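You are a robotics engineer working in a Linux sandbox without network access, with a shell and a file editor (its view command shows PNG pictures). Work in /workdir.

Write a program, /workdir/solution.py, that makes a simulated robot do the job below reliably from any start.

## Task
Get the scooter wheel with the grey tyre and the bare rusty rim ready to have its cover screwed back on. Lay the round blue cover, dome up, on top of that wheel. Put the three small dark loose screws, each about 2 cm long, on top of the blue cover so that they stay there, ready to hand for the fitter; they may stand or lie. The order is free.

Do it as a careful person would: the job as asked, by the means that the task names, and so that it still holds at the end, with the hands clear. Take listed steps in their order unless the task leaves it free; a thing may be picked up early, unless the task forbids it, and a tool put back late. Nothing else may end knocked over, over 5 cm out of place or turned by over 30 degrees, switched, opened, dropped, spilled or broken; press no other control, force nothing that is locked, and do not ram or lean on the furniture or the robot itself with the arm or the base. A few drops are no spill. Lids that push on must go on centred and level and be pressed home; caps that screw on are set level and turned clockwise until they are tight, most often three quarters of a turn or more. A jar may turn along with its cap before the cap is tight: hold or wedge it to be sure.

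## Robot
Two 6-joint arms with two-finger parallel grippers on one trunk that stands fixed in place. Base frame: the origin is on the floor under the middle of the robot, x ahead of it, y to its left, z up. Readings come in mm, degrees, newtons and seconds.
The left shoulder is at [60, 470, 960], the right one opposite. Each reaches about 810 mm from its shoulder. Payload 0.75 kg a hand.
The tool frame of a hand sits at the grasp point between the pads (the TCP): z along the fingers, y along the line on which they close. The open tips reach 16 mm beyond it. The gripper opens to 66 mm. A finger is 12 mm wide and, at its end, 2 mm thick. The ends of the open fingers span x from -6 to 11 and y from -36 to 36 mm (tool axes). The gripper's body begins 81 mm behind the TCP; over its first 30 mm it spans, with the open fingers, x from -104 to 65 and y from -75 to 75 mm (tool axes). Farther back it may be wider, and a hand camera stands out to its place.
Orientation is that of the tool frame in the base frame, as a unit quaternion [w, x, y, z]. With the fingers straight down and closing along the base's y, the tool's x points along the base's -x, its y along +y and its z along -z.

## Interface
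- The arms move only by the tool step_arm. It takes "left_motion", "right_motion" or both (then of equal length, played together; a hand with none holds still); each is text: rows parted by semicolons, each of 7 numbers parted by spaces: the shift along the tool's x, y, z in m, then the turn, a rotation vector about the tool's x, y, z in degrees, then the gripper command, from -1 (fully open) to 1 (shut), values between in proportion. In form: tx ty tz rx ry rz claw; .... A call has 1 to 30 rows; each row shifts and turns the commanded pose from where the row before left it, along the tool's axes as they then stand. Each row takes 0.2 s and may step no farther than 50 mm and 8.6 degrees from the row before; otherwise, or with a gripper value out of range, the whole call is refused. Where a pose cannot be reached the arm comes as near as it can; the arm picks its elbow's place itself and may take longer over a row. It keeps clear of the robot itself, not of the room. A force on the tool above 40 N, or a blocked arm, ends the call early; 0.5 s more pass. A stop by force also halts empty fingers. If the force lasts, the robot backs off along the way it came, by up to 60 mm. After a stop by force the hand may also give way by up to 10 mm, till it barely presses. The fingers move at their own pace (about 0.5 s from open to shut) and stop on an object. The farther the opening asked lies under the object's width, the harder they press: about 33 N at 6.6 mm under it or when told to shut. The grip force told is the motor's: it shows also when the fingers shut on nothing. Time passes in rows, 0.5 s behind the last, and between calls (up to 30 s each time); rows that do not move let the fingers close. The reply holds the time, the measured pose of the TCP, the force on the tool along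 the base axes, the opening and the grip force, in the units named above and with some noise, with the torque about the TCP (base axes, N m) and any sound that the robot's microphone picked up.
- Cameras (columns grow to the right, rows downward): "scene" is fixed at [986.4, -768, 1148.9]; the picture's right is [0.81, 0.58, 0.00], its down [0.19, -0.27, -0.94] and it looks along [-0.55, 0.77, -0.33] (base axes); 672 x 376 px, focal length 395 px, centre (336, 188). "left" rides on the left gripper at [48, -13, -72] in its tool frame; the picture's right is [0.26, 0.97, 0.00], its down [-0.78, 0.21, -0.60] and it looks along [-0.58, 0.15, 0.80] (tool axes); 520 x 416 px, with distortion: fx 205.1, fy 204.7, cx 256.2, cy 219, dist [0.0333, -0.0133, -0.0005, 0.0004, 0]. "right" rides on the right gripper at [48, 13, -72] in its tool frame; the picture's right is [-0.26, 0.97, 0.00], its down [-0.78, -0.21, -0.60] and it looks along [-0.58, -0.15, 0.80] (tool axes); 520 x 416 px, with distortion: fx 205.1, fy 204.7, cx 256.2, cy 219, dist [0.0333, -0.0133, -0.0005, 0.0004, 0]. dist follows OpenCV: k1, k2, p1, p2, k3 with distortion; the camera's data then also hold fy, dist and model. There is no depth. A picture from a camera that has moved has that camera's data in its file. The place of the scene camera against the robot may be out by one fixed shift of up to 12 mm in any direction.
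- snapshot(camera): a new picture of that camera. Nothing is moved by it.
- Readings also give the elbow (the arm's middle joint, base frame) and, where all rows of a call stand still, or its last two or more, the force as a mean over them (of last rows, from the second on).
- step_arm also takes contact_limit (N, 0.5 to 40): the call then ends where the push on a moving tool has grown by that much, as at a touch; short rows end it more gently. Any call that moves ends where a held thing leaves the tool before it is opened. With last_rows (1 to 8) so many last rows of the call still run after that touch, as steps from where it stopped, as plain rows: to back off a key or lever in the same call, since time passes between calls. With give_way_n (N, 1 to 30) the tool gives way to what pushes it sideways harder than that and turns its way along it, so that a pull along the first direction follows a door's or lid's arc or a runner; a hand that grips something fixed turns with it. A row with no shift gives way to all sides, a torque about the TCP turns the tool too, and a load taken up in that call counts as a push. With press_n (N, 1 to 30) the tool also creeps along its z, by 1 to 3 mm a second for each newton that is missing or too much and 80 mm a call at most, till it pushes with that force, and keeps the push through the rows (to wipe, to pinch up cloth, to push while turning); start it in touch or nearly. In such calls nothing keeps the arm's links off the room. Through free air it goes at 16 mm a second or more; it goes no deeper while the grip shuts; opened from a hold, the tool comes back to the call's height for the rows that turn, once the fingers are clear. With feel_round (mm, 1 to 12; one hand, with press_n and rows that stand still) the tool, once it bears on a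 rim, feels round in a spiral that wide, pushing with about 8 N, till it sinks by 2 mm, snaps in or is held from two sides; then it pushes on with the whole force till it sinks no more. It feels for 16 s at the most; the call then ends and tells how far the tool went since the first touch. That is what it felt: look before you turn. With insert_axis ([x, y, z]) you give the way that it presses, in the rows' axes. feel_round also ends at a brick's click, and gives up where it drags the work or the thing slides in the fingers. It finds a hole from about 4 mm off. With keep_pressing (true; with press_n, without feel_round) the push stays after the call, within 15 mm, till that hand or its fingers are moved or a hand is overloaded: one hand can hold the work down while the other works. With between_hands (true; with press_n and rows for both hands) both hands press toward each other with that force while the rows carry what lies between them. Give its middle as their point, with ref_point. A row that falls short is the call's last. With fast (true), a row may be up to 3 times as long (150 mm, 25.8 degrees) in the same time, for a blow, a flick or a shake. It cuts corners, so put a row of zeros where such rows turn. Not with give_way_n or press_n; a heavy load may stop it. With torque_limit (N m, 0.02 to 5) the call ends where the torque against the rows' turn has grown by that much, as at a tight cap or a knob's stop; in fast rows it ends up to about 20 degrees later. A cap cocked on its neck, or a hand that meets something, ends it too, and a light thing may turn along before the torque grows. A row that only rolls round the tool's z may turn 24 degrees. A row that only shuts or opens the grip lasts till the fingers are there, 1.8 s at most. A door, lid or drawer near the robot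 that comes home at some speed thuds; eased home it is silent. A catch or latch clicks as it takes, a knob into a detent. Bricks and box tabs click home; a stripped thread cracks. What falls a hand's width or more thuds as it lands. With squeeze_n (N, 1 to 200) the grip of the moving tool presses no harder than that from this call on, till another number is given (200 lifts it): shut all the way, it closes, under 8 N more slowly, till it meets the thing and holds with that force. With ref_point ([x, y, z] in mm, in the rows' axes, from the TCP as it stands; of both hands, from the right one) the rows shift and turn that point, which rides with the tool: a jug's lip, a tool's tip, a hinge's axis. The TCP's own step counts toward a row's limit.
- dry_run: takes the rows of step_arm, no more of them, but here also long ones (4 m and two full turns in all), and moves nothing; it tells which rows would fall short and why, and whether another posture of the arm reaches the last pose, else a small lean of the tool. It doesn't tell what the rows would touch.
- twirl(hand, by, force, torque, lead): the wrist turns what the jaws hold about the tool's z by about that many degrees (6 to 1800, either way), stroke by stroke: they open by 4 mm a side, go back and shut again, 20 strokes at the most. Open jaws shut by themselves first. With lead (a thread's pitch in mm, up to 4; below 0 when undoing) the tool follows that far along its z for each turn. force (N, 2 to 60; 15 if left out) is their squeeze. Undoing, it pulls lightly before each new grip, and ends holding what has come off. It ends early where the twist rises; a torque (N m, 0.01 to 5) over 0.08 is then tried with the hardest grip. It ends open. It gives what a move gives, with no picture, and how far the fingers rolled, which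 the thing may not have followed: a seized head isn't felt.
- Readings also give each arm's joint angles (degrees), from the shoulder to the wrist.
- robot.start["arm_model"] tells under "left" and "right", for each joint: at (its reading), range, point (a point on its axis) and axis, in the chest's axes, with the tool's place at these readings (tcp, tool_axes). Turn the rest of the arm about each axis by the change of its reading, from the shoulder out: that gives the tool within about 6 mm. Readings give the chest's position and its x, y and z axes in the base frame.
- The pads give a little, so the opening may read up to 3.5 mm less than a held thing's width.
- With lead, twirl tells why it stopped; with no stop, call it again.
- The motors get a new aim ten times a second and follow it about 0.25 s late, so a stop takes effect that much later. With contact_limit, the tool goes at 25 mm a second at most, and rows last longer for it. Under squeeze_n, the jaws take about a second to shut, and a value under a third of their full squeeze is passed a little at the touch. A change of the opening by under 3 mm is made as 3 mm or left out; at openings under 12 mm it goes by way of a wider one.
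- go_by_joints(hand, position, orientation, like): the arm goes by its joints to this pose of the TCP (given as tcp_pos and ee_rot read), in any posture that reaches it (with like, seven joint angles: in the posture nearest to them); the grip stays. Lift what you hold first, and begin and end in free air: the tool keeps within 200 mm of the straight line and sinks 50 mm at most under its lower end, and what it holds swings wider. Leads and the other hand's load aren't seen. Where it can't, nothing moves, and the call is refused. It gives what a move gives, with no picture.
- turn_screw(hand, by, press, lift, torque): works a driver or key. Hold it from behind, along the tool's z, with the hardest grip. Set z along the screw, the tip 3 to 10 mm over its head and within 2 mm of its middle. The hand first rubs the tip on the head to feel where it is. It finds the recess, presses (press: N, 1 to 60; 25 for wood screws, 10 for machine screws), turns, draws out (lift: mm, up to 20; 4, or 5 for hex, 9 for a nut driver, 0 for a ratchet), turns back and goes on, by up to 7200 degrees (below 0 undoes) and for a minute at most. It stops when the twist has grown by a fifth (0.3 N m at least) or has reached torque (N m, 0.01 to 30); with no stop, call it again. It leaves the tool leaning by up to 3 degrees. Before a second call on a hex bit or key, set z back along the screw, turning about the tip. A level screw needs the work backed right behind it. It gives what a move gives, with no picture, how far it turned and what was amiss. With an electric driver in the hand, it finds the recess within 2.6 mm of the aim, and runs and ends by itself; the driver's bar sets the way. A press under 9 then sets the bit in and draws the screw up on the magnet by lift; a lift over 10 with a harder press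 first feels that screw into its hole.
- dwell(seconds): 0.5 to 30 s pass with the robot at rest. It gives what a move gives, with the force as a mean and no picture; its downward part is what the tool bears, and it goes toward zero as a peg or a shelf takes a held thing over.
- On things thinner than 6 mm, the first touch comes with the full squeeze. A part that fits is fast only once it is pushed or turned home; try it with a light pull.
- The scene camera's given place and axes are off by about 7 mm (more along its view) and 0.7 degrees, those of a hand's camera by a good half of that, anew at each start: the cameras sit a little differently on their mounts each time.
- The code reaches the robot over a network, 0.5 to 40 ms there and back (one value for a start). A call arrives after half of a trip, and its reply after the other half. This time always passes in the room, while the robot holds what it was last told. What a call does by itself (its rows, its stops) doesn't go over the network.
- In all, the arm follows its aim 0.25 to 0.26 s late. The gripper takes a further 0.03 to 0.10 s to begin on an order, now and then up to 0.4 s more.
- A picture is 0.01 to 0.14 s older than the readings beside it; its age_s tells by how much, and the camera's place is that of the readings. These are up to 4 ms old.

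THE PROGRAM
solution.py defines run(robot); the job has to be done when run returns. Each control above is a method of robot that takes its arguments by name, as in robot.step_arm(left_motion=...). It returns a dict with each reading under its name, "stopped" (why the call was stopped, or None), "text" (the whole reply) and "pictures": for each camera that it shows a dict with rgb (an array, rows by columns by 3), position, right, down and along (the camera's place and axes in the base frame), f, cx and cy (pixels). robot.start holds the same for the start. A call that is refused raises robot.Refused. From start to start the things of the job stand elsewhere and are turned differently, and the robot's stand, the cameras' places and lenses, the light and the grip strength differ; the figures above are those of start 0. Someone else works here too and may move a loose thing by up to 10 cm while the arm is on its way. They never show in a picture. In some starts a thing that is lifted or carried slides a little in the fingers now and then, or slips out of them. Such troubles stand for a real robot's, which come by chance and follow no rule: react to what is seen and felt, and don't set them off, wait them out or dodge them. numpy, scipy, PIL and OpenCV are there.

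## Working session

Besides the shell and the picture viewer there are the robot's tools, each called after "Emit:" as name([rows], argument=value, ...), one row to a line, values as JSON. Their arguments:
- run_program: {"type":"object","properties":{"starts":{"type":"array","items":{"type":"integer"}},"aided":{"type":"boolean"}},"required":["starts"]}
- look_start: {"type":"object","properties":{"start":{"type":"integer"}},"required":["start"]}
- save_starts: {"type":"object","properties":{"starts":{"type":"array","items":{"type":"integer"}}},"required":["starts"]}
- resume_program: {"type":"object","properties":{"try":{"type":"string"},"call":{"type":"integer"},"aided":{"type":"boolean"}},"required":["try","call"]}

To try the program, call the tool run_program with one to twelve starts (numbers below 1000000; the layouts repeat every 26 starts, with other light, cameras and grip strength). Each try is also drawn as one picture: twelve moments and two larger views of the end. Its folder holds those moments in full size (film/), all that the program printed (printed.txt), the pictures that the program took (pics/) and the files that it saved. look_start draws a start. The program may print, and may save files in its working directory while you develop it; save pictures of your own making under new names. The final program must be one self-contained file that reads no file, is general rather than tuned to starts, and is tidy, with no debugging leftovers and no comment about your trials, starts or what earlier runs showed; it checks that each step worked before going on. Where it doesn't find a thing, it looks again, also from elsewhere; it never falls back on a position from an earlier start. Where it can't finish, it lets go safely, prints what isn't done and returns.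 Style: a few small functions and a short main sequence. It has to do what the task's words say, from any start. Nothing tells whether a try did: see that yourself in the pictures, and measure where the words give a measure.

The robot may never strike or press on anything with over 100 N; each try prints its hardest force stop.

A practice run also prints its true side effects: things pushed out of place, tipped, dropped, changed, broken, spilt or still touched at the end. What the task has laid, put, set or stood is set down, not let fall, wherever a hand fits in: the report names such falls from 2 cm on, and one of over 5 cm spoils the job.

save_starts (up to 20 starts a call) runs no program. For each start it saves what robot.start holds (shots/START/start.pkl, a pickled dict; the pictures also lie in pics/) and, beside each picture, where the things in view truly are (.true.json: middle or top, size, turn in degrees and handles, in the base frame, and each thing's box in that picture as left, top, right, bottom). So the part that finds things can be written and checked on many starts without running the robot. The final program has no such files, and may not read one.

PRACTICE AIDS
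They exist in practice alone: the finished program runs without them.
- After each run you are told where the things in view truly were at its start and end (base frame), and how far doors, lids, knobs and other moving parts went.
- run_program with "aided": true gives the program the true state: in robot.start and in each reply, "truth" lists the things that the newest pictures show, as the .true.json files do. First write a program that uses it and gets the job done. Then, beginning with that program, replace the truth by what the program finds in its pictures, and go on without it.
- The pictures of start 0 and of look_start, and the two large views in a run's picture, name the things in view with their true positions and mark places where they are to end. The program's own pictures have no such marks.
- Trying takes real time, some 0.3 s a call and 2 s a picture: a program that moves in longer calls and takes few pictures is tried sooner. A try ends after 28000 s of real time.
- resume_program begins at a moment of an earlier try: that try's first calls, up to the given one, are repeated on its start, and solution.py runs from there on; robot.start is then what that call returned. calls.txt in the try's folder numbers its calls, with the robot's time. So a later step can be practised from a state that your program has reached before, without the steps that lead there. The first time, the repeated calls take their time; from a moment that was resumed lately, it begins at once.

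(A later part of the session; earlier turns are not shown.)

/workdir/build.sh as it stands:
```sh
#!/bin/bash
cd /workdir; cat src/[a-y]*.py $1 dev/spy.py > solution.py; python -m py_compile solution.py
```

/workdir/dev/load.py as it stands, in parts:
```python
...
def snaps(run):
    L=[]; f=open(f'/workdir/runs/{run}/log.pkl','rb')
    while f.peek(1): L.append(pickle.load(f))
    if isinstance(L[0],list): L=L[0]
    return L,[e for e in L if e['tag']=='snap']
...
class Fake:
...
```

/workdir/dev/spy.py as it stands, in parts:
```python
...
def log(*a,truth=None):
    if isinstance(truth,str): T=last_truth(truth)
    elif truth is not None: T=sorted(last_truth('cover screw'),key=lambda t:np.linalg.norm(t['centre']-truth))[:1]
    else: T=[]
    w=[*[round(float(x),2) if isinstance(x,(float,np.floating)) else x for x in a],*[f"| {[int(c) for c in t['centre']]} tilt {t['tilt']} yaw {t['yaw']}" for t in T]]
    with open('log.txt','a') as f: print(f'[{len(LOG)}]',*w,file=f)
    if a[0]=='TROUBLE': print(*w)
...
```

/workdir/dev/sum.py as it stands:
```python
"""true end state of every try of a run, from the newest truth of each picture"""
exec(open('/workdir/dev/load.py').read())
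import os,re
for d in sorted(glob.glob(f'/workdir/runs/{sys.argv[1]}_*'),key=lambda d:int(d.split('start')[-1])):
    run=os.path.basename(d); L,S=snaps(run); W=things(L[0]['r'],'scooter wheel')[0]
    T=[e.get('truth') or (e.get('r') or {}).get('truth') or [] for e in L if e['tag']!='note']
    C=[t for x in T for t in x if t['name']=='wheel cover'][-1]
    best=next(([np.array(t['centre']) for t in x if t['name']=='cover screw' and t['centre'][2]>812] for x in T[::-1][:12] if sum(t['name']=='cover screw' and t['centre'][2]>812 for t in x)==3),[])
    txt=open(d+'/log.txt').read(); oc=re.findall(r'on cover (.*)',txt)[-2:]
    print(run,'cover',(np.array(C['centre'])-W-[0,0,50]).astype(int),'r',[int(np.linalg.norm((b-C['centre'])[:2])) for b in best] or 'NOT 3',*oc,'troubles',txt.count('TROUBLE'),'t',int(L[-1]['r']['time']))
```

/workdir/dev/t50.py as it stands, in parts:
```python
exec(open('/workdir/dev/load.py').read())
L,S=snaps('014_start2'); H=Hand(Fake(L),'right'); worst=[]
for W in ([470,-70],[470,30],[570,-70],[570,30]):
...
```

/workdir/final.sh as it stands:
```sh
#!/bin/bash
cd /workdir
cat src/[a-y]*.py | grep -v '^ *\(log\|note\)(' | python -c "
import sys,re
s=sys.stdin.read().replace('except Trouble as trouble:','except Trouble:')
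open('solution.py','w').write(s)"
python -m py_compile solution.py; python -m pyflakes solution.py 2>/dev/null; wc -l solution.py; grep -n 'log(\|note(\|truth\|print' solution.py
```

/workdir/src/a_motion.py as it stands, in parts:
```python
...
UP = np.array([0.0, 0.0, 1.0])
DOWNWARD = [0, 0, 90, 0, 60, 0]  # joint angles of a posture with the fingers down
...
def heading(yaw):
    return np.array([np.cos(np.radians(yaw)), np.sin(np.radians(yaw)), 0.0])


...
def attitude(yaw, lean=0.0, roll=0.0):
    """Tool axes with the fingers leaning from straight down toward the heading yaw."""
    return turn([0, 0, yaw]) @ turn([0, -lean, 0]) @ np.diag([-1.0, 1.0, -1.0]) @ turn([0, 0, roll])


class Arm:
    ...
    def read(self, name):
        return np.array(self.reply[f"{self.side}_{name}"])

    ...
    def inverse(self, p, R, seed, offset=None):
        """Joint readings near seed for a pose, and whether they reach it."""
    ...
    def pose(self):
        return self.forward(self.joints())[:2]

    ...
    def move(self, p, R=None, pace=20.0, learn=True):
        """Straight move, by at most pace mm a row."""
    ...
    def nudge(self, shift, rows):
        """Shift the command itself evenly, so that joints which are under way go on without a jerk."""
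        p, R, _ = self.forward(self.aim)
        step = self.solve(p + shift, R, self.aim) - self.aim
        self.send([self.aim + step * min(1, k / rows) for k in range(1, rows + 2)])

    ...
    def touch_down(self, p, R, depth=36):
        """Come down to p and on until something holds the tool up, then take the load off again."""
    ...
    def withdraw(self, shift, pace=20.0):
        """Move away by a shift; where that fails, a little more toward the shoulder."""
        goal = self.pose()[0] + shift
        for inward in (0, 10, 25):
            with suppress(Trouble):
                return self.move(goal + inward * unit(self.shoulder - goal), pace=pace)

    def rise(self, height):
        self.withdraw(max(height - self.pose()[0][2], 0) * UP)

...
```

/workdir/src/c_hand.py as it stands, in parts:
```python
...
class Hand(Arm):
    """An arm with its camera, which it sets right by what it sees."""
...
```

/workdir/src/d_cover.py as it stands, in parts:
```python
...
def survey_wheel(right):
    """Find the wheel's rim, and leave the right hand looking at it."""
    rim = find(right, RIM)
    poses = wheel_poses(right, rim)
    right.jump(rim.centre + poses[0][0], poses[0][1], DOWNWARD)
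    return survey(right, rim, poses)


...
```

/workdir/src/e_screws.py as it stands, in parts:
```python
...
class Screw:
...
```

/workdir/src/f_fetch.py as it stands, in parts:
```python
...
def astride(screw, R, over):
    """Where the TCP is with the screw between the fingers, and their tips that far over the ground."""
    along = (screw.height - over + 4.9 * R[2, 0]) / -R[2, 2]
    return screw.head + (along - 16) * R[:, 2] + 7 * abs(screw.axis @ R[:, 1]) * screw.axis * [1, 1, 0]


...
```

Emit:
run_program(starts=[120,122,123,124,125,126,127,128,129], aided=true)

```text
start 120: the program ran to its end; ended at 336 s after 245 calls; force stops 0; side effects: none; picture: runs/026_start120/film.png
truly, at the start (base frame, mm): wheel cover middle [600.0, 340.0, 901.0], turned -90.0 degrees; scooter wheel middle [570.0, 30.0, 767.0], turned -90.0 degrees; cover screw middle [588.0, -221.0, 730.0], turned 31.0 degrees; cover screw middle [523.0, -232.0, 730.0], turned -103.0 degrees; cover screw middle [683.0, -255.0, 730.0], turned 144.0 degrees; old engine middle [786.0, 844.0, 852.0], turned -90.0 degrees; spark plug middle [741.0, 651.0, 926.0], turned -90.0 degrees
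truly, at the end (base frame, mm): wheel cover middle [567.0, 32.0, 817.0], turned -66.0 degrees; scooter wheel middle [570.0, 30.0, 767.0], turned -90.0 degrees; cover screw middle [532.0, 27.0, 830.0], turned -73.0 degrees; cover screw middle [567.0, -11.0, 835.0], turned -171.0 degrees; grease tin middle [600.0, 340.0, 809.0], turned -90.0 degrees; clutch cover middle [556.0, -567.0, 740.0], turned -90.0 degrees; spark plug middle [741.0, 651.0, 926.0], turned -90.0 degrees
truly, parts that move: wheel axle turns from 0 (shut) to 360 (open) degrees: 0 at the start, 0 to 0 on the way, 0 at the end

start 122: the program ran to its end; ended at 337 s after 248 calls; force stops 0; side effects: none; picture: runs/026_start122/film.png
truly, at the start (base frame, mm): wheel cover middle [600.0, 240.0, 901.0], turned -90.0 degrees; scooter wheel middle [570.0, -70.0, 767.0], turned -90.0 degrees; cover screw middle [565.0, -330.0, 730.0], turned 38.0 degrees; cover screw middle [433.0, -308.0, 730.0], turned 94.0 degrees; cover screw middle [634.0, -354.0, 730.0], turned -106.0 degrees; old engine middle [786.0, 744.0, 852.0], turned -90.0 degrees; spark plug middle [741.0, 551.0, 926.0], turned -90.0 degrees
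truly, at the end (base frame, mm): wheel cover middle [569.0, -66.0, 817.0], turned -72.0 degrees; scooter wheel middle [570.0, -70.0, 767.0], turned -90.0 degrees; cover screw middle [537.0, -71.0, 830.0], turned 70.0 degrees; cover screw middle [554.0, -111.0, 829.0], turned 151.0 degrees; cover screw middle [537.0, -89.0, 829.0], turned -42.0 degrees; spark plug middle [741.0, 551.0, 926.0], turned -90.0 degrees; grease tin middle [600.0, 240.0, 809.0], turned -90.0 degrees; clutch cover middle [556.0, -667.0, 740.0], turned -90.0 degrees
truly, parts that move: wheel axle turns from 0 (shut) to 360 (open) degrees: 0 at the start, 0 to 0 on the way, 0 at the end

start 123: the program ran to its end; ended at 413 s after 278 calls; force stops 0; side effects: none; picture: runs/026_start123/film.png
truly, at the start (base frame, mm): wheel cover middle [500.0, 340.0, 901.0], turned -90.0 degrees; scooter wheel middle [470.0, 30.0, 767.0], turned -90.0 degrees; cover screw middle [490.0, -214.0, 730.0], turned -19.0 degrees; cover screw middle [397.0, -211.0, 730.0], turned -26.0 degrees; cover screw middle [514.0, -267.0, 730.0], turned 137.0 degrees; grease tin middle [500.0, 340.0, 809.0], turned -90.0 degrees
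truly, at the end (base frame, mm): wheel cover middle [467.0, 30.0, 817.0], turned -71.0 degrees; scooter wheel middle [470.0, 30.0, 767.0], turned -90.0 degrees; cover screw middle [447.0, 11.0, 830.0], turned -62.0 degrees; cover screw middle [452.0, -12.0, 829.0], turned 156.0 degrees; cover screw middle [434.0, 34.0, 830.0], turned 97.0 degrees; grease tin middle [500.0, 340.0, 809.0], turned -90.0 degrees; spark plug middle [641.0, 651.0, 926.0], turned -90.0 degrees; clutch cover middle [456.0, -567.0, 740.0], turned -90.0 degrees; clutch bell middle [459.0, -686.0, 740.0], turned -90.0 degrees
truly, parts that move: wheel axle turns from 0 (shut) to 360 (open) degrees: 0 at the start, 0 to 0 on the way, 0 at the end
TROUBLE the screw is not where it was seen

start 124: the program ran to its end; ended at 354 s after 255 calls; force stops 0; side effects: none; picture: runs/026_start124/film.png
truly, at the start (base frame, mm): wheel cover middle [550.0, 290.0, 901.0], turned -90.0 degrees; scooter wheel middle [520.0, -20.0, 767.0], turned -90.0 degrees; cover screw middle [507.0, -259.0, 730.0], turned -145.0 degrees; cover screw middle [464.0, -262.0, 730.0], turned -2.0 degrees; cover screw middle [601.0, -334.0, 730.0], turned -113.0 degrees; spark plug middle [691.0, 601.0, 926.0], turned -90.0 degrees; old engine middle [736.0, 794.0, 852.0], turned -90.0 degrees
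truly, at the end (base frame, mm): wheel cover middle [517.0, -17.0, 817.0], turned -72.0 degrees; scooter wheel middle [520.0, -20.0, 767.0], turned -90.0 degrees; cover screw middle [486.0, 14.0, 829.0], turned -129.0 degrees; cover screw middle [502.0, -55.0, 829.0], turned -18.0 degrees; cover screw middle [490.0, -29.0, 830.0], turned -70.0 degrees; grease tin middle [550.0, 290.0, 809.0], turned -90.0 degrees; spark plug middle [691.0, 601.0, 926.0], turned -90.0 degrees; clutch cover middle [506.0, -617.0, 740.0], turned -90.0 degrees
truly, parts that move: wheel axle turns from 0 (shut) to 360 (open) degrees: 0 at the start, 0 to 0 on the way, 0 at the end

start 125: the program ran to its end; ended at 336 s after 244 calls; force stops 0; side effects: none; picture: runs/026_start125/film.png
truly, at the start (base frame, mm): wheel cover middle [600.0, 340.0, 901.0], turned -90.0 degrees; scooter wheel middle [570.0, 30.0, 767.0], turned -90.0 degrees; cover screw middle [563.0, -231.0, 730.0], turned -37.0 degrees; cover screw middle [511.0, -227.0, 730.0], turned -37.0 degrees; cover screw middle [651.0, -282.0, 730.0], turned -7.0 degrees; old engine middle [786.0, 844.0, 852.0], turned -90.0 degrees; spark plug middle [741.0, 651.0, 926.0], turned -90.0 degrees
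truly, at the end (base frame, mm): wheel cover middle [570.0, 26.0, 817.0], turned -61.0 degrees; scooter wheel middle [570.0, 30.0, 767.0], turned -90.0 degrees; cover screw middle [561.0, -20.0, 829.0], turned -16.0 degrees; cover screw middle [543.0, 4.0, 829.0], turned -66.0 degrees; cover screw middle [531.0, 27.0, 830.0], turned -59.0 degrees; grease tin middle [600.0, 340.0, 809.0], turned -90.0 degrees; clutch cover middle [556.0, -567.0, 740.0], turned -90.0 degrees

start 126: the program ran to its end; ended at 335 s after 244 calls; force stops 0; side effects: none; picture: runs/026_start126/film.png
truly, at the start (base frame, mm): wheel cover middle [600.0, 240.0, 901.0], turned -90.0 degrees; scooter wheel middle [570.0, -70.0, 767.0], turned -90.0 degrees; cover screw middle [522.0, -318.0, 730.0], turned -171.0 degrees; cover screw middle [435.0, -333.0, 730.0], turned 64.0 degrees; cover screw middle [577.0, -388.0, 730.0], turned -79.0 degrees; old engine middle [786.0, 744.0, 852.0], turned -90.0 degrees; spark plug middle [741.0, 551.0, 926.0], turned -90.0 degrees
truly, at the end (base frame, mm): wheel cover middle [567.0, -70.0, 817.0], turned -71.0 degrees; scooter wheel middle [570.0, -70.0, 767.0], turned -90.0 degrees; cover screw middle [533.0, -51.0, 830.0], turned 109.0 degrees; cover screw middle [537.0, -85.0, 829.0], turned 100.0 degrees; cover screw middle [548.0, -111.0, 829.0], turned -20.0 degrees; spark plug middle [741.0, 551.0, 926.0], turned -90.0 degrees; grease tin middle [600.0, 240.0, 809.0], turned -90.0 degrees; clutch cover middle [556.0, -667.0, 740.0], turned -90.0 degrees
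truly, parts that move: wheel axle turns from 0 (shut) to 360 (open) degrees: 0 at the start, 0 to 0 on the way, 0 at the end

start 127: the program ran to its end; ended at 338 s after 250 calls; force stops 0; side effects: none; picture: runs/026_start127/film.png
truly, at the start (base frame, mm): wheel cover middle [600.0, 340.0, 901.0], turned -90.0 degrees; scooter wheel middle [570.0, 30.0, 767.0], turned -90.0 degrees; cover screw middle [608.0, -248.0, 730.0], turned -64.0 degrees; cover screw middle [513.0, -227.0, 730.0], turned -121.0 degrees; cover screw middle [688.0, -279.0, 730.0], turned 149.0 degrees; spark plug middle [741.0, 651.0, 926.0], turned -90.0 degrees
truly, at the end (base frame, mm): wheel cover middle [569.0, 33.0, 817.0], turned -65.0 degrees; scooter wheel middle [570.0, 30.0, 767.0], turned -90.0 degrees; cover screw middle [556.0, 0.0, 835.0], turned -153.0 degrees; grease tin middle [600.0, 340.0, 809.0], turned -90.0 degrees; clutch cover middle [556.0, -567.0, 740.0], turned -90.0 degrees
truly, parts that move: wheel axle turns from 0 (shut) to 360 (open) degrees: 0 at the start, 0 to 0 on the way, 0 at the end

start 128: the program ran to its end; ended at 342 s after 253 calls; force stops 0; side effects: none; picture: runs/026_start128/film.png
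truly, at the start (base frame, mm): wheel cover middle [550.0, 240.0, 901.0], turned -90.0 degrees; scooter wheel middle [520.0, -70.0, 767.0], turned -90.0 degrees; cover screw middle [542.0, -319.0, 730.0], turned -52.0 degrees; cover screw middle [459.0, -328.0, 730.0], turned -24.0 degrees; cover screw middle [624.0, -376.0, 730.0], turned -138.0 degrees; old engine middle [736.0, 744.0, 852.0], turned -90.0 degrees; spark plug middle [691.0, 551.0, 926.0], turned -90.0 degrees
truly, at the end (base frame, mm): wheel cover middle [518.0, -68.0, 817.0], turned -74.0 degrees; scooter wheel middle [520.0, -70.0, 767.0], turned -90.0 degrees; cover screw middle [489.0, -57.0, 830.0], turned -141.0 degrees; cover screw middle [493.0, -86.0, 830.0], turned -70.0 degrees; cover screw middle [503.0, -112.0, 829.0], turned -38.0 degrees; spark plug middle [691.0, 551.0, 926.0], turned -90.0 degrees; grease tin middle [550.0, 240.0, 809.0], turned -90.0 degrees; clutch cover middle [506.0, -667.0, 740.0], turned -90.0 degrees
truly, parts that move: wheel axle turns from 0 (shut) to 360 (open) degrees: 0 at the start, 0 to 0 on the way, 0 at the end

start 129: the program ran to its end; ended at 398 s after 275 calls; force stops 0; side effects: none; picture: runs/026_start129/film.png
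truly, at the start (base frame, mm): wheel cover middle [600.0, 290.0, 901.0], turned -90.0 degrees; scooter wheel middle [570.0, -20.0, 767.0], turned -90.0 degrees; cover screw middle [526.0, -267.0, 730.0], turned -53.0 degrees; cover screw middle [480.0, -270.0, 730.0], turned -90.0 degrees; cover screw middle [562.0, -393.0, 730.0], turned 8.0 degrees; spark plug middle [741.0, 601.0, 926.0], turned -90.0 degrees; old engine middle [786.0, 794.0, 852.0], turned -90.0 degrees
truly, at the end (base frame, mm): wheel cover middle [571.0, -16.0, 817.0], turned -69.0 degrees; scooter wheel middle [570.0, -20.0, 767.0], turned -90.0 degrees; cover screw middle [552.0, -48.0, 829.0], turned -7.0 degrees; grease tin middle [600.0, 290.0, 809.0], turned -90.0 degrees; clutch cover middle [556.0, -617.0, 740.0], turned -90.0 degrees; spark plug middle [741.0, 601.0, 926.0], turned -90.0 degrees
truly, parts that move: wheel axle turns from 0 (shut) to 360 (open) degrees: 0 at the start, 0 to 0 on the way, 0 at the end
TROUBLE the screw is not where it was seen
```

```bash
cd /workdir && python dev/sum.py 026; grep -h -A1 "  down" runs/026_start120/log.txt runs/026_start127/log.txt | cut -c1-170; cat > dev/ends.py <<'E'
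"""montage of the program's last hand-camera picture of each try"""
import glob,sys,cv2,numpy as np
ims=[]
for d in sorted(sum((glob.glob(f'/workdir/runs/{p}') for p in sys.argv[1:]),[]),key=lambda d:int(d.split('start')[-1])):
    im=cv2.imread(sorted(glob.glob(d+'/pics/*right.png'))[-1]); 
    b=(im[...,0].astype(int)-im[...,2]>70); ys,xs=np.nonzero(b[:260]); x=int(np.clip(np.median(xs),150,370)) if len(xs) else 260
    im=im[20:260,x-150:x+150].copy(); cv2.putText(im,d.split('start')[-1],(4,18),0,0.6,(0,255,255),2); ims.append(im)
c=min(len(ims),4 if len(ims)>9 else 3)
while len(ims)%c: ims.append(0*ims[0])
cv2.imwrite('/workdir/dev/z.png',np.vstack([np.hstack(ims[i:i+c]) for i in range(0,len(ims),c)]))
E
ls runs/026_start120/pics | tail -3; python dev/ends.py '026_*'
```

```text
026_start120 cover [-3  2  0] r [35, 34, 43] [373 189 178] [270 217 228] troubles 0 t 336
026_start122 cover [-1  4  0] r [32, 47, 39] [205 162 156] [184 215 208] troubles 0 t 336
026_start123 cover [-3  0  0] r [27, 44, 33] [179 141 160] [165 176 173] troubles 1 t 413
026_start124 cover [-3  3  0] r [43, 40, 29] [194 159 174] [205 216 243] troubles 0 t 353
026_start125 cover [ 0 -4  0] r [46, 34, 39] [184 118 153] [143 169 189] troubles 0 t 335
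026_start126 cover [-3  0  0] r [38, 33, 45] [254 208  24 241] [253 249 247] troubles 0 t 334
026_start127 cover [-1  3  0] r [46, 33, 35] [174 139 156] [220 211 226] troubles 0 t 338
026_start128 cover [-2  2  0] r [31, 30, 46] [179 116 168] [152 176 163] troubles 0 t 342
026_start129 cover [ 1  4  0] r [41, 33, 37] [174 138 144] [186 197 141] troubles 1 t 397
[114]   down [ 1.5  0.9 -0.1] 10.6 [542.3  10.7 846.6] 45 48 [-2.7 16.8  1.2] | [549, 11, 836] tilt 32 yaw -102.0
[117]   left | [547, 4, 829] tilt 85 yaw 169.0
--
[175]   down [-0.3  1.  -1.6] 10.6 [529.6  32.5 846.2] 15 48 [-49.7  42.5  68.6] | [539, 29, 836] tilt 33 yaw -35.0
[178]   left | [532, 27, 830] tilt 85 yaw -73.0
--
[238]   down [-0.1 -0.8 -0.6] 10.6 [568.  -10.8 847.1] 75 48 [ 45.4  43.7 -69. ] | [567, -12, 835] tilt 7 yaw -170.0
[241]   left | [567, -11, 835] tilt 6 yaw -171.0
--
[115]   down [ 1.7  0.5 -1.2] 10.7 [541.9  11.8 846.3] 34 48 [-32.7  20.8  41.4] | [546, 17, 836] tilt 33 yaw -132.0
[118]   left | [541, 13, 829] tilt 85 yaw -78.0
--
[181]   down [-0.9  1.9 -0. ] 10.7 [559.8 -10.5 848.4] 74 48 [ 48.5  40.9 -69.5] | [557, -1, 835] tilt 11 yaw -154.0
[184]   left | [556, 0, 835] tilt 6 yaw -153.0
--
[243]   down [ 2.4 -0.1 -0.5] 10.7 [521.1  35.3 843.8] 14 48 [-49.2  42.5  72.1] | [530, 38, 835] tilt 33 yaw -97.0
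[246]   left | [523, 34, 829] tilt 85 yaw -77.0
273_right.png
277_right.json
277_right.png
```

View /workdir/dev/z.png

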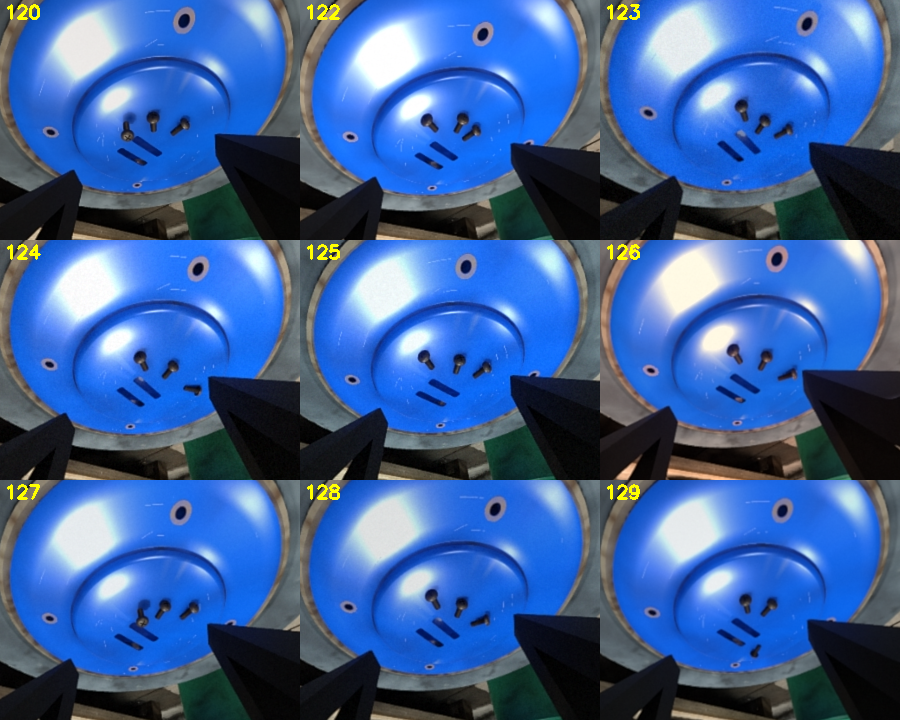

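```bash
cd /workdir && ./final.sh && cp solution.py dev/final_v1.py && md5sum solution.py && tail -50 solution.py
```

```text
922 solution.py
645:    light = np.log(view.rgb + 8)
752:        dark = cv2.morphologyEx(np.log(blue + 8), cv2.MORPH_BLACKHAT, np.ones((25, 25))) > 0.6
917:        print(f"Not done: {undone} ({trouble}).")
baf5d2119f5d1720fc79dbed22ca5a88  solution.py
        check(right.holds(), "the screw has slipped out")
    right.touch_down(p + 9 * UP, R)
    right.grip(max(right.read("finger_gap") + 4, 13.5), 3)
    right.grip(right.opening + 6.5, 3)
    right.withdraw(25 * UP, pace=5)


def fetch_screw(right, loose, rim, cover, taken, tried):
    """Bring the first of the loose screws to the cover, noting where and how it was tried."""
    screw, others = loose[0], [other for other in loose[1:] if other.likeness > 0.5]
    failed = [axes for head, axes in tried if np.linalg.norm(head - screw.head) < 25]
    R = choose_grasp(right, screw, rim, others, failed)
    tried.append((screw.head, R))
    ends = pick_screw(right, approach(right, screw, R, rim), R)
    set_screw(right, *choose_place(right, ends, cover, taken))


def bring_screws(right, rim, cover):
    """Bring screws from the bench until three are seen on the cover."""
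    bare, taken = inspect_cover(right, cover)
    tried, brought, count = [], 0, 0
    for _ in range(12):
        try:
            if min(brought, count) >= 3 or not (loose := loose_screws(right, rim, tried)):
                break
            fetch_screw(right, loose, rim, cover, taken, tried)
            brought += 1
        except Trouble:
            right.let_go()
        right.rise(rim.centre[2] + 80)
        maps, taken = inspect_cover(right, cover)
        count = count_screws(maps, bare)
    check(count >= 3, f"only {count} of the three screws are seen on the cover")


def run(robot):
    left, right = Hand(robot, "left"), Hand(robot, "right")
    undone = "the cover is not on the wheel, nor are the screws on the cover"
    try:
        rim = survey_wheel(right)
        cover = cover_wheel(left, right, rim)
        undone = "the screws are not all on the cover"
        bring_screws(right, rim, cover)
    except (Trouble, robot.Refused) as trouble:
        print(f"Not done: {undone} ({trouble}).")
    for hand in (left, right):
        with suppress(Trouble, robot.Refused):
            if hand.holds():
                hand.let_go()
            hand.park()
```

Emit:
run_program(starts=[1001,1004,1007,1010,1013,1016,1019,1022,1025], aided=false)

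```text
start 1001: the program ran to its end; ended at 428 s after 287 calls; force stops 0; side effects: none; picture: runs/027_start1001/film.png
truly, at the start (base frame, mm): wheel cover middle [500.0, 240.0, 901.0], turned -90.0 degrees; scooter wheel middle [470.0, -70.0, 767.0], turned -90.0 degrees; cover screw middle [427.0, -352.0, 730.0], turned -174.0 degrees; cover screw middle [338.0, -335.0, 730.0], turned 9.0 degrees; cover screw middle [484.0, -396.0, 730.0], turned 143.0 degrees; grease tin middle [500.0, 240.0, 809.0], turned -90.0 degrees; screwdriver middle [724.0, 65.0, 865.0], turned 6.0 degrees
truly, at the end (base frame, mm): wheel cover middle [466.0, -69.0, 817.0], turned -76.0 degrees; scooter wheel middle [470.0, -70.0, 767.0], turned -90.0 degrees; cover screw middle [448.0, -104.0, 830.0], turned -24.0 degrees; cover screw middle [437.0, -80.0, 830.0], turned -69.0 degrees; cover screw middle [440.0, -46.0, 830.0], turned 88.0 degrees; spark plug middle [641.0, 551.0, 926.0], turned -90.0 degrees; grease tin middle [500.0, 240.0, 809.0], turned -90.0 degrees; clutch cover middle [456.0, -667.0, 740.0], turned -90.0 degrees; old engine middle [686.0, 744.0, 852.0], turned -90.0 degrees
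truly, parts that move: wheel axle turns from 0 (shut) to 360 (open) degrees: 0 at the start, 0 to 0 on the way, 0 at the end

start 1004: the program ran to its end; ended at 835 s after 457 calls; force stops 0; side effects: none; picture: runs/027_start1004/film.png
truly, at the start (base frame, mm): wheel cover middle [600.0, 340.0, 901.0], turned -90.0 degrees; scooter wheel middle [570.0, 30.0, 767.0], turned -90.0 degrees; cover screw middle [588.0, -221.0, 730.0], turned 31.0 degrees; cover screw middle [523.0, -232.0, 730.0], turned -103.0 degrees; cover screw middle [683.0, -255.0, 730.0], turned 145.0 degrees; old engine middle [786.0, 844.0, 852.0], turned -90.0 degrees; spark plug middle [741.0, 651.0, 926.0], turned -90.0 degrees
truly, at the end (base frame, mm): wheel cover middle [567.0, 32.0, 817.0], turned -66.0 degrees; scooter wheel middle [570.0, 30.0, 767.0], turned -90.0 degrees; cover screw middle [530.0, 19.0, 829.0], turned -54.0 degrees; cover screw middle [546.0, 4.0, 829.0], turned 167.0 degrees; cover screw middle [729.0, -220.0, 725.0], turned 135.0 degrees; grease tin middle [600.0, 340.0, 809.0], turned -90.0 degrees; clutch cover middle [556.0, -567.0, 740.0], turned -90.0 degrees; spark plug middle [741.0, 651.0, 926.0], turned -90.0 degrees
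truly, parts that move: wheel axle turns from 0 (shut) to 360 (open) degrees: 0 at the start, 0 to 0 on the way, 0 at the end
Not done: the screws are not all on the cover (only 2 of the three screws are seen on the cover).

start 1007: the program ran to its end; ended at 331 s after 245 calls; force stops 0; side effects: none; picture: runs/027_start1007/film.png
truly, at the start (base frame, mm): wheel cover middle [500.0, 340.0, 901.0], turned -90.0 degrees; scooter wheel middle [470.0, 30.0, 767.0], turned -90.0 degrees; cover screw middle [490.0, -214.0, 730.0], turned -19.0 degrees; cover screw middle [397.0, -211.0, 730.0], turned -26.0 degrees; cover screw middle [514.0, -267.0, 730.0], turned 137.0 degrees; spark plug middle [641.0, 651.0, 926.0], turned -90.0 degrees; old engine middle [686.0, 844.0, 852.0], turned -90.0 degrees
truly, at the end (base frame, mm): wheel cover middle [468.0, 32.0, 817.0], turned -72.0 degrees; scooter wheel middle [470.0, 30.0, 767.0], turned -90.0 degrees; cover screw middle [433.0, 28.0, 829.0], turned -103.0 degrees; cover screw middle [459.0, -16.0, 829.0], turned -25.0 degrees; cover screw middle [445.0, 8.0, 830.0], turned 114.0 degrees; grease tin middle [500.0, 340.0, 809.0], turned -90.0 degrees; spark plug middle [641.0, 651.0, 926.0], turned -90.0 degrees; clutch cover middle [456.0, -567.0, 740.0], turned -90.0 degrees; clutch bell middle [459.0, -687.0, 740.0], turned -90.0 degrees
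truly, parts that move: wheel axle turns from 0 (shut) to 360 (open) degrees: 0 at the start, 0 to 0 on the way, 0 at the end

start 1010: the program ran to its end; ended at 336 s after 248 calls; force stops 0; side effects: none; picture: runs/027_start1010/film.png
truly, at the start (base frame, mm): wheel cover middle [600.0, 240.0, 901.0], turned -90.0 degrees; scooter wheel middle [570.0, -70.0, 767.0], turned -90.0 degrees; cover screw middle [522.0, -318.0, 730.0], turned -171.0 degrees; cover screw middle [435.0, -333.0, 730.0], turned 64.0 degrees; cover screw middle [577.0, -388.0, 730.0], turned -79.0 degrees; old engine middle [786.0, 744.0, 852.0], turned -90.0 degrees; spark plug middle [741.0, 551.0, 926.0], turned -90.0 degrees
truly, at the end (base frame, mm): wheel cover middle [567.0, -70.0, 817.0], turned -69.0 degrees; scooter wheel middle [570.0, -70.0, 767.0], turned -90.0 degrees; cover screw middle [536.0, -48.0, 830.0], turned -138.0 degrees; cover screw middle [540.0, -85.0, 830.0], turned 99.0 degrees; cover screw middle [546.0, -106.0, 829.0], turned -33.0 degrees; spark plug middle [741.0, 551.0, 926.0], turned -90.0 degrees; grease tin middle [600.0, 240.0, 809.0], turned -90.0 degrees
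truly, parts that move: wheel axle turns from 0 (shut) to 360 (open) degrees: 0 at the start, 0 to 0 on the way, 0 at the end

start 1013: the program ran to its end; ended at 344 s after 250 calls; force stops 0; side effects: none; picture: runs/027_start1013/film.png
truly, at the start (base frame, mm): wheel cover middle [600.0, 290.0, 901.0], turned -90.0 degrees; scooter wheel middle [570.0, -20.0, 767.0], turned -90.0 degrees; cover screw middle [526.0, -267.0, 730.0], turned -53.0 degrees; cover screw middle [480.0, -270.0, 730.0], turned -90.0 degrees; cover screw middle [562.0, -393.0, 730.0], turned 8.0 degrees; old engine middle [786.0, 794.0, 852.0], turned -90.0 degrees; spark plug middle [741.0, 601.0, 926.0], turned -90.0 degrees
truly, at the end (base frame, mm): wheel cover middle [570.0, -17.0, 817.0], turned -70.0 degrees; scooter wheel middle [570.0, -20.0, 767.0], turned -90.0 degrees; cover screw middle [553.0, -54.0, 829.0], turned -37.0 degrees; cover screw middle [541.0, -33.0, 830.0], turned -74.0 degrees; cover screw middle [534.0, -7.0, 830.0], turned -64.0 degrees; grease tin middle [600.0, 290.0, 809.0], turned -90.0 degrees; clutch cover middle [556.0, -617.0, 740.0], turned -90.0 degrees; spark plug middle [741.0, 601.0, 926.0], turned -90.0 degrees
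truly, parts that move: wheel axle turns from 0 (shut) to 360 (open) degrees: 0 at the start, 0 to 0 on the way, 0 at the end

start 1016: the program ran to its end; ended at 956 s after 480 calls; force stops 0; side effects: none; picture: runs/027_start1016/film.png
truly, at the start (base frame, mm): wheel cover middle [500.0, 240.0, 901.0], turned -90.0 degrees; scooter wheel middle [470.0, -70.0, 767.0], turned -90.0 degrees; cover screw middle [420.0, -310.0, 730.0], turned -108.0 degrees; cover screw middle [345.0, -319.0, 730.0], turned -91.0 degrees; cover screw middle [466.0, -419.0, 730.0], turned 93.0 degrees; spark plug middle [641.0, 551.0, 926.0], turned -90.0 degrees; old engine middle [686.0, 744.0, 852.0], turned -90.0 degrees; hammer middle [786.0, -177.0, 861.0], turned -93.0 degrees
truly, at the end (base frame, mm): wheel cover middle [469.0, -66.0, 817.0], turned -78.0 degrees; scooter wheel middle [470.0, -70.0, 767.0], turned -90.0 degrees; cover screw middle [435.0, -50.0, 830.0], turned 94.0 degrees; cover screw middle [335.0, -252.0, 725.0], turned -125.0 degrees; cover screw middle [439.0, -78.0, 830.0], turned 117.0 degrees; spark plug middle [641.0, 551.0, 926.0], turned -90.0 degrees; grease tin middle [500.0, 240.0, 809.0], turned -90.0 degrees; clutch cover middle [456.0, -667.0, 740.0], turned -90.0 degrees
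truly, parts that move: wheel axle turns from 0 (shut) to 360 (open) degrees: 0 at the start, 0 to 0 on the way, 0 at the end
Not done: the screws are not all on the cover (only 2 of the three screws are seen on the cover).

start 1019: the program ran to its end; ended at 387 s after 261 calls; force stops 0; side effects: none; picture: runs/027_start1019/film.png
truly, at the start (base frame, mm): wheel cover middle [550.0, 340.0, 901.0], turned -90.0 degrees; scooter wheel middle [520.0, 30.0, 767.0], turned -90.0 degrees; cover screw middle [474.0, -223.0, 730.0], turned -5.0 degrees; cover screw middle [381.0, -235.0, 730.0], turned -51.0 degrees; cover screw middle [546.0, -300.0, 730.0], turned -104.0 degrees; spark plug middle [691.0, 651.0, 926.0], turned -90.0 degrees; old engine middle [736.0, 844.0, 852.0], turned -90.0 degrees
truly, at the end (base frame, mm): wheel cover middle [518.0, 33.0, 817.0], turned -69.0 degrees; scooter wheel middle [520.0, 30.0, 767.0], turned -90.0 degrees; cover screw middle [494.0, 11.0, 830.0], turned -49.0 degrees; cover screw middle [479.0, 29.0, 829.0], turned -96.0 degrees; cover screw middle [510.0, -13.0, 829.0], turned -23.0 degrees; grease tin middle [550.0, 340.0, 809.0], turned -90.0 degrees; clutch cover middle [506.0, -567.0, 740.0], turned -90.0 degrees; spark plug middle [691.0, 651.0, 926.0], turned -90.0 degrees; clutch bell middle [509.0, -687.0, 740.0], turned -90.0 degrees
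truly, parts that move: wheel axle turns from 0 (shut) to 360 (open) degrees: 0 at the start, 0 to 0 on the way, 0 at the end

start 1022: the program ran to its end; ended at 643 s after 355 calls; force stops 0; side effects: none; picture: runs/027_start1022/film.png
truly, at the start (base frame, mm): wheel cover middle [550.0, 290.0, 901.0], turned -90.0 degrees; scooter wheel middle [520.0, -20.0, 767.0], turned -90.0 degrees; cover screw middle [499.0, -310.0, 730.0], turned 95.0 degrees; cover screw middle [449.0, -332.0, 730.0], turned -154.0 degrees; cover screw middle [639.0, -358.0, 730.0], turned -125.0 degrees; spark plug middle [691.0, 601.0, 926.0], turned -90.0 degrees; old engine middle [736.0, 794.0, 852.0], turned -90.0 degrees
truly, at the end (base frame, mm): wheel cover middle [518.0, -17.0, 817.0], turned -70.0 degrees; scooter wheel middle [520.0, -20.0, 767.0], turned -90.0 degrees; cover screw middle [492.0, -225.0, 725.0], turned -56.0 degrees; grease tin middle [550.0, 290.0, 809.0], turned -90.0 degrees; spark plug middle [691.0, 601.0, 926.0], turned -90.0 degrees; clutch cover middle [506.0, -617.0, 740.0], turned -90.0 degrees
truly, parts that move: wheel axle turns from 0 (shut) to 360 (open) degrees: 0 at the start, 0 to 0 on the way, 0 at the end

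start 1025: the program ran to its end; ended at 410 s after 270 calls; force stops 0; side effects: none; picture: runs/027_start1025/film.png
truly, at the start (base frame, mm): wheel cover middle [550.0, 290.0, 901.0], turned -90.0 degrees; scooter wheel middle [520.0, -20.0, 767.0], turned -90.0 degrees; cover screw middle [469.0, -259.0, 730.0], turned 74.0 degrees; cover screw middle [403.0, -296.0, 730.0], turned -55.0 degrees; cover screw middle [542.0, -338.0, 730.0], turned 113.0 degrees; old engine middle [736.0, 794.0, 852.0], turned -90.0 degrees; spark plug middle [691.0, 601.0, 926.0], turned -90.0 degrees
truly, at the end (base frame, mm): wheel cover middle [516.0, -20.0, 817.0], turned -70.0 degrees; scooter wheel middle [520.0, -20.0, 767.0], turned -90.0 degrees; cover screw middle [485.0, -47.0, 829.0], turned 137.0 degrees; cover screw middle [503.0, -62.0, 829.0], turned 144.0 degrees; cover screw middle [492.0, -28.0, 830.0], turned 118.0 degrees; grease tin middle [550.0, 290.0, 809.0], turned -90.0 degrees; spark plug middle [691.0, 601.0, 926.0], turned -90.0 degrees; clutch cover middle [506.0, -617.0, 740.0], turned -90.0 degrees
truly, parts that move: wheel axle turns from 0 (shut) to 360 (open) degrees: 0 at the start, 0 to 0 on the way, 0 at the end
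```

```bash
cd /workdir && sed -n '1,3p;200,204p' runs/027_start1022/calls.txt | cut -c1-200; ls runs/027_start1022/pics | wc -l; cat runs/027_start1022/pics/$(ls runs/027_start1022/pics | grep json | tail -1) | tr -d '\n ' | cut -c1-500; echo; python dev/ends.py '027_*'
```

```text
1 0.0 s snapshot
2 1.5 s go_by_joints
3 2.5 s step_arm
200 268.7 s step_arm
201 272.0 s step_arm
202 273.6 s step_arm
203 275.7 s step_arm
204 277.1 s step_arm
236
{"position":[575.6,-233.4,909.2],"right":[0.0861,0.9914,0.0989],"down":[0.448,-0.1272,0.8849],"along":[0.8899,-0.0319,-0.4551],"f":205.1,"cx":256.2,"cy":219.0,"fy":204.7,"dist":[0.0333,-0.0133,-0.0005,0.0004,0],"model":"radial","age_s":0.036}
```

View /workdir/dev/z.png

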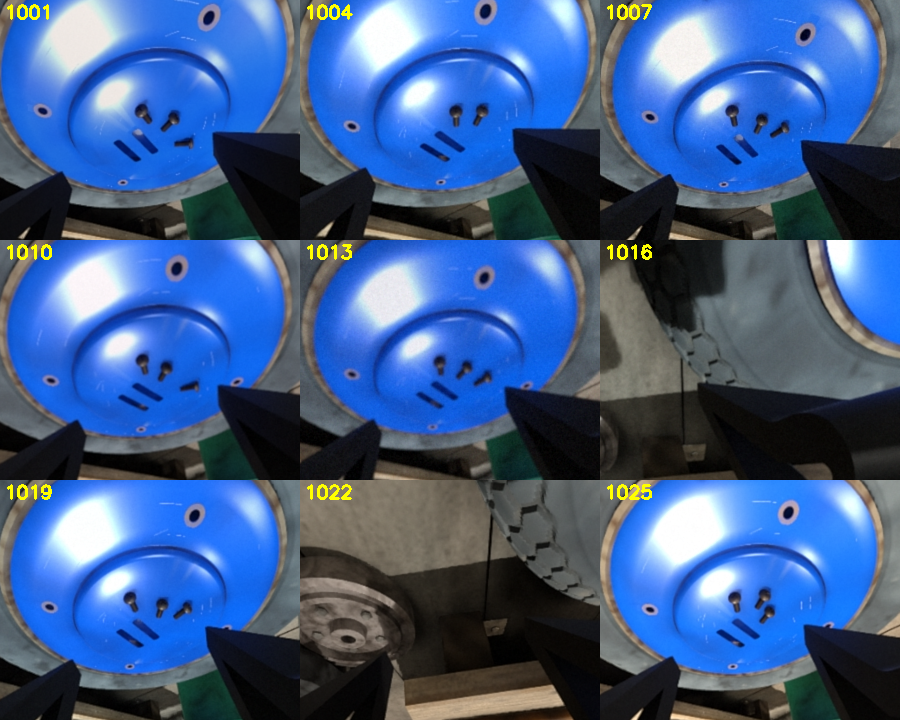

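```bash
cd /workdir && cat > dev/seq.py <<'E'
import glob,sys,json,numpy as np,cv2
def pics(run):
    out=[]
    for f in sorted(glob.glob(f'/workdir/runs/{run}/pics/*right.json')):
        j=json.load(open(f)); out.append((int(f.split('/')[-1][:3]),np.array(j['position']),f[:-4]+'png',j))
    return out
if __name__=='__main__':
    P=pics(sys.argv[1]); line=[]; 
    for n,p,f,j in P:
        if n<int(sys.argv[2]): continue
        k='I' if p[2]>960 else 's' if p[2]>898 and abs(j['right'][0])<0.13 else 'a'
        if k=='a': line.append(f'{n}:{p.round().astype(int).tolist()}'.replace(' ',''))
        elif k=='I': line.append(f'I{n}')
        elif line[-1:]!=['sweep']: line.append('sweep')
    print(*line)
E
for s in 1022 1016 1004; do echo $s; python dev/seq.py 027_start$s 75; done
```

```text
1022
sweep 100:[392,-331,853] 111:[395,-329,805] 118:[397,-328,813] I141 I144 sweep 166:[419,-344,895] 169:[429,-337,843] I175 I179 sweep 201:[560,-358,892] 203:[571,-358,849] 215:[581,-357,800] 224:[582,-356,809] 227:[580,-356,809] I249 I252 sweep 310:[522,-425,855] 312:[513,-378,803] 321:[510,-345,760] 326:[509,-339,760] I335 I338 sweep
1016
I78 sweep 102:[310,-388,895] 104:[310,-379,843] I111 I115 sweep 140:[412,-415,852] 150:[411,-413,805] 155:[413,-415,813] 160:[416,-413,812] 165:[414,-413,814] I188 I191 sweep 213:[373,-386,891] 215:[381,-373,839] 225:[382,-364,794] 230:[382,-362,801] I253 I256 sweep 314:[294,-306,900] 316:[293,-298,849] 322:[295,-294,811] 326:[291,-300,813] I335 I338 sweep 396:[574,-438,849] I402 I405 sweep 463:[558,-371,882] I469 I472 sweep
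1004
I75 sweep 99:[456,-290,893] 101:[463,-278,842] 112:[472,-271,796] 116:[470,-272,805] I140 I143 sweep 166:[557,-306,891] 168:[559,-290,842] 179:[566,-278,796] 184:[559,-280,800] 194:[562,-280,805] I217 I220 sweep 242:[539,-316,859] 244:[577,-298,807] I251 I254 sweep I279 I282 sweep I307 I310 sweep I335 I338 sweep I363 I366 sweep I391 I394 sweep I418 I421 sweep I445 I448 sweep I472 I475 sweep I499 I502
```

```bash
cd /workdir && cat > dev/show.py <<'E'
import sys,cv2,numpy as np,glob
run=sys.argv[1]; ims=[]
for n in sys.argv[2:]:
    im=cv2.imread(f'/workdir/runs/{run}/pics/{int(n):03d}_right.png')[50:330,100:420]; im=np.uint8(255*(im/255.)**0.7); cv2.putText(im,n,(4,18),0,0.6,(0,255,255),2); ims.append(im)
c=3
while len(ims)%c: ims.append(0*ims[0])
cv2.imwrite('/workdir/dev/z.png',np.vstack([np.hstack(ims[i:i+c]) for i in range(0,len(ims),c)]))
E
python dev/show.py 027_start1022 310 312 321 326 335 338
```

```text
(no output)
```

View /workdir/dev/z.png

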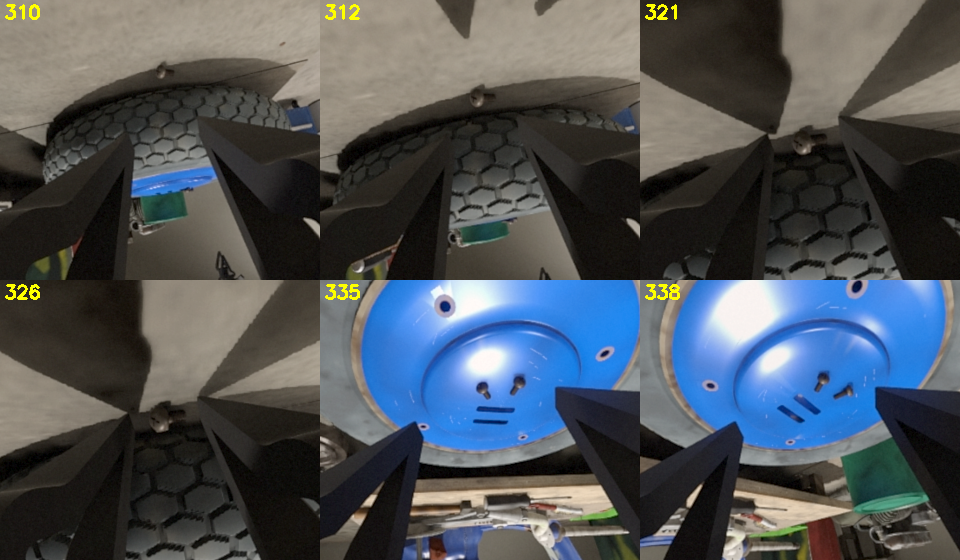

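```bash
cd /workdir && cat > dev/t51.py <<'E'
import glob,re,numpy as np,pickle
out=[]
for d in sorted(glob.glob('runs/01[2-689]_*')+glob.glob('runs/02[0-6]_*')):
    try: txt=open(d+'/log.txt').read(); e=pickle.load(open(d+'/log.pkl','rb'))
    except Exception: continue
    if isinstance(e,list): e=e[0]
    W=np.array([t['centre'] for t in e['r']['truth'] if t['name']=='scooter wheel'][0]); S=[np.array(t['centre']) for t in e['r']['truth'] if t['name']=='cover screw']
    m=re.search(r'hover \d+ \S+ \| \[(\d+), (-\d+), 725\] tilt (\d+) yaw (\S+)',txt)
    if m:
        p=np.array([int(m[1]),int(m[2])]); out.append((int(np.linalg.norm(p-W[:2])),int(np.linalg.norm(p-[60,-470])),*(p-W[:2]).astype(int).tolist(),d[5:]))
for o in sorted(out): print(o,end=' ')
E
python dev/t51.py; python dev/show.py 027_start1016 104 314 316 322 326 463
```

```text
(236, 450, -99, -215, '021_start26') (238, 562, 9, -238, '025_start114') (253, 429, -86, -238, '021_start34') (261, 461, -98, -242, '026_start129') (274, 355, -117, -248, '025_start116') (278, 506, -18, -278, '018_start18') (305, 386, -111, -285, '024_start108') (313, 394, -66, -306, '026_start123') (321, 443, -56, -317, '018_start33') (347, 382, -95, -334, '020_start34') (359, 337, -145, -329, '020_start37') (373, 264, -152, -341, '024_start106') 
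```

View /workdir/dev/z.png

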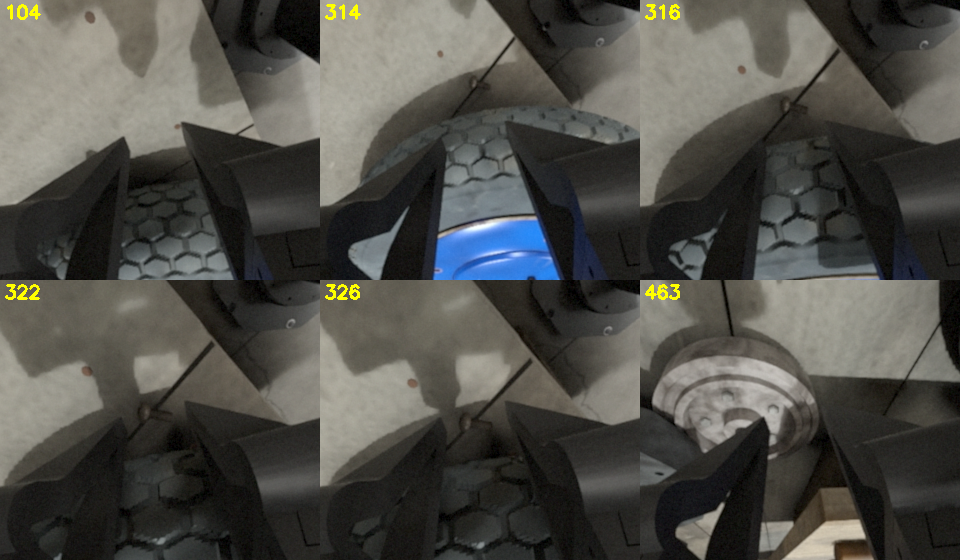

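```bash
cd /workdir && cat > dev/x_probe.py <<'E'


def experiment(robot):
    left, right = Hand(robot, "left"), Hand(robot, "right")
    rim = survey_wheel(right)
    for a in (-100, -88):
      for lean in (44, 30, 16):
        try:
            ahead = heading(a + 180); R = attitude(a + 180, lean); right.opening = 7
            spot = Screw(rim.centre - 235 * ahead - 84 * UP, 6.0, -UP, 1)
            right.move(spot.head * [1, 1, 0] + (rim.centre[2] + 80) * UP, R)
            right.move(astride(spot, R, 45), R); right.move(astride(spot, R, 24), R, pace=6)
            right.touch_down(astride(spot, R, 11), R)
            tip = lambda: (lambda p, Q: p + Q @ [4.9, 0, 16] - rim.centre + 90 * UP)(*right.pose())
            z0 = tip()[2]; out = []
            right.move(right.pose()[0] + 3 * UP, R, pace=2)
            for k in range(22):
                right.nudge(3 * ahead, 3); t = tip()
                out.append((round(np.linalg.norm(t[:2])), round(t[2] - z0), round(-right.read("contact_force") @ ahead)))
                if len(out) > 5 and out[-4][0] - out[-1][0] < 2: break
            log("TROUBLE", a, lean, round(z0), str(out[-7:]).replace(" ", ""))
        except Trouble as t:
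            log("TROUBLE", t)
        right.withdraw(-40 * R[:, 2], pace=8); right.rise(rim.centre[2] + 80)
E
./build.sh dev/x_probe.py; cat > dev/t52.py <<'E'
exec(open('/workdir/dev/load.py').read())
L,S=snaps('014_start2'); H=Hand(Fake(L),'right')
for d in (660,690,715,730,745,760):
    head=H.shoulder*[1,1,0]+d*heading(20)+726*UP; row=[]
    for lean,swing in ((24,0),(32,0),(40,0),(48,0),(40,20),(48,20),(48,35)):
        R=attitude(20+swing,lean); s=Screw(head,6.,-UP,1); q,ok=H.inverse(astride(s,R,0),R,DOWNWARD); row.append(f'{lean}/{swing}:'+(str(q[2:5].round().astype(int).tolist()).replace(' ','') if ok else '-'))
    print(d,*row)
E
python dev/t52.py
```

```text
660 24/0:[48,0,44] 32/0:[61,0,27] 40/0:[70,0,13] 48/0:[76,-5,-1] 40/20:[66,43,23] 48/20:[72,78,19] 48/35:[62,66,35]
690 24/0:- 32/0:- 40/0:[57,0,20] 48/0:[65,-1,5] 40/20:[52,33,29] 48/20:[60,61,22] 48/35:-
715 24/0:- 32/0:- 40/0:- 48/0:- 40/20:- 48/20:- 48/35:-
730 24/0:- 32/0:- 40/0:- 48/0:- 40/20:- 48/20:- 48/35:-
745 24/0:- 32/0:- 40/0:- 48/0:- 40/20:- 48/20:- 48/35:-
760 24/0:- 32/0:- 40/0:- 48/0:- 40/20:- 48/20:- 48/35:-
```

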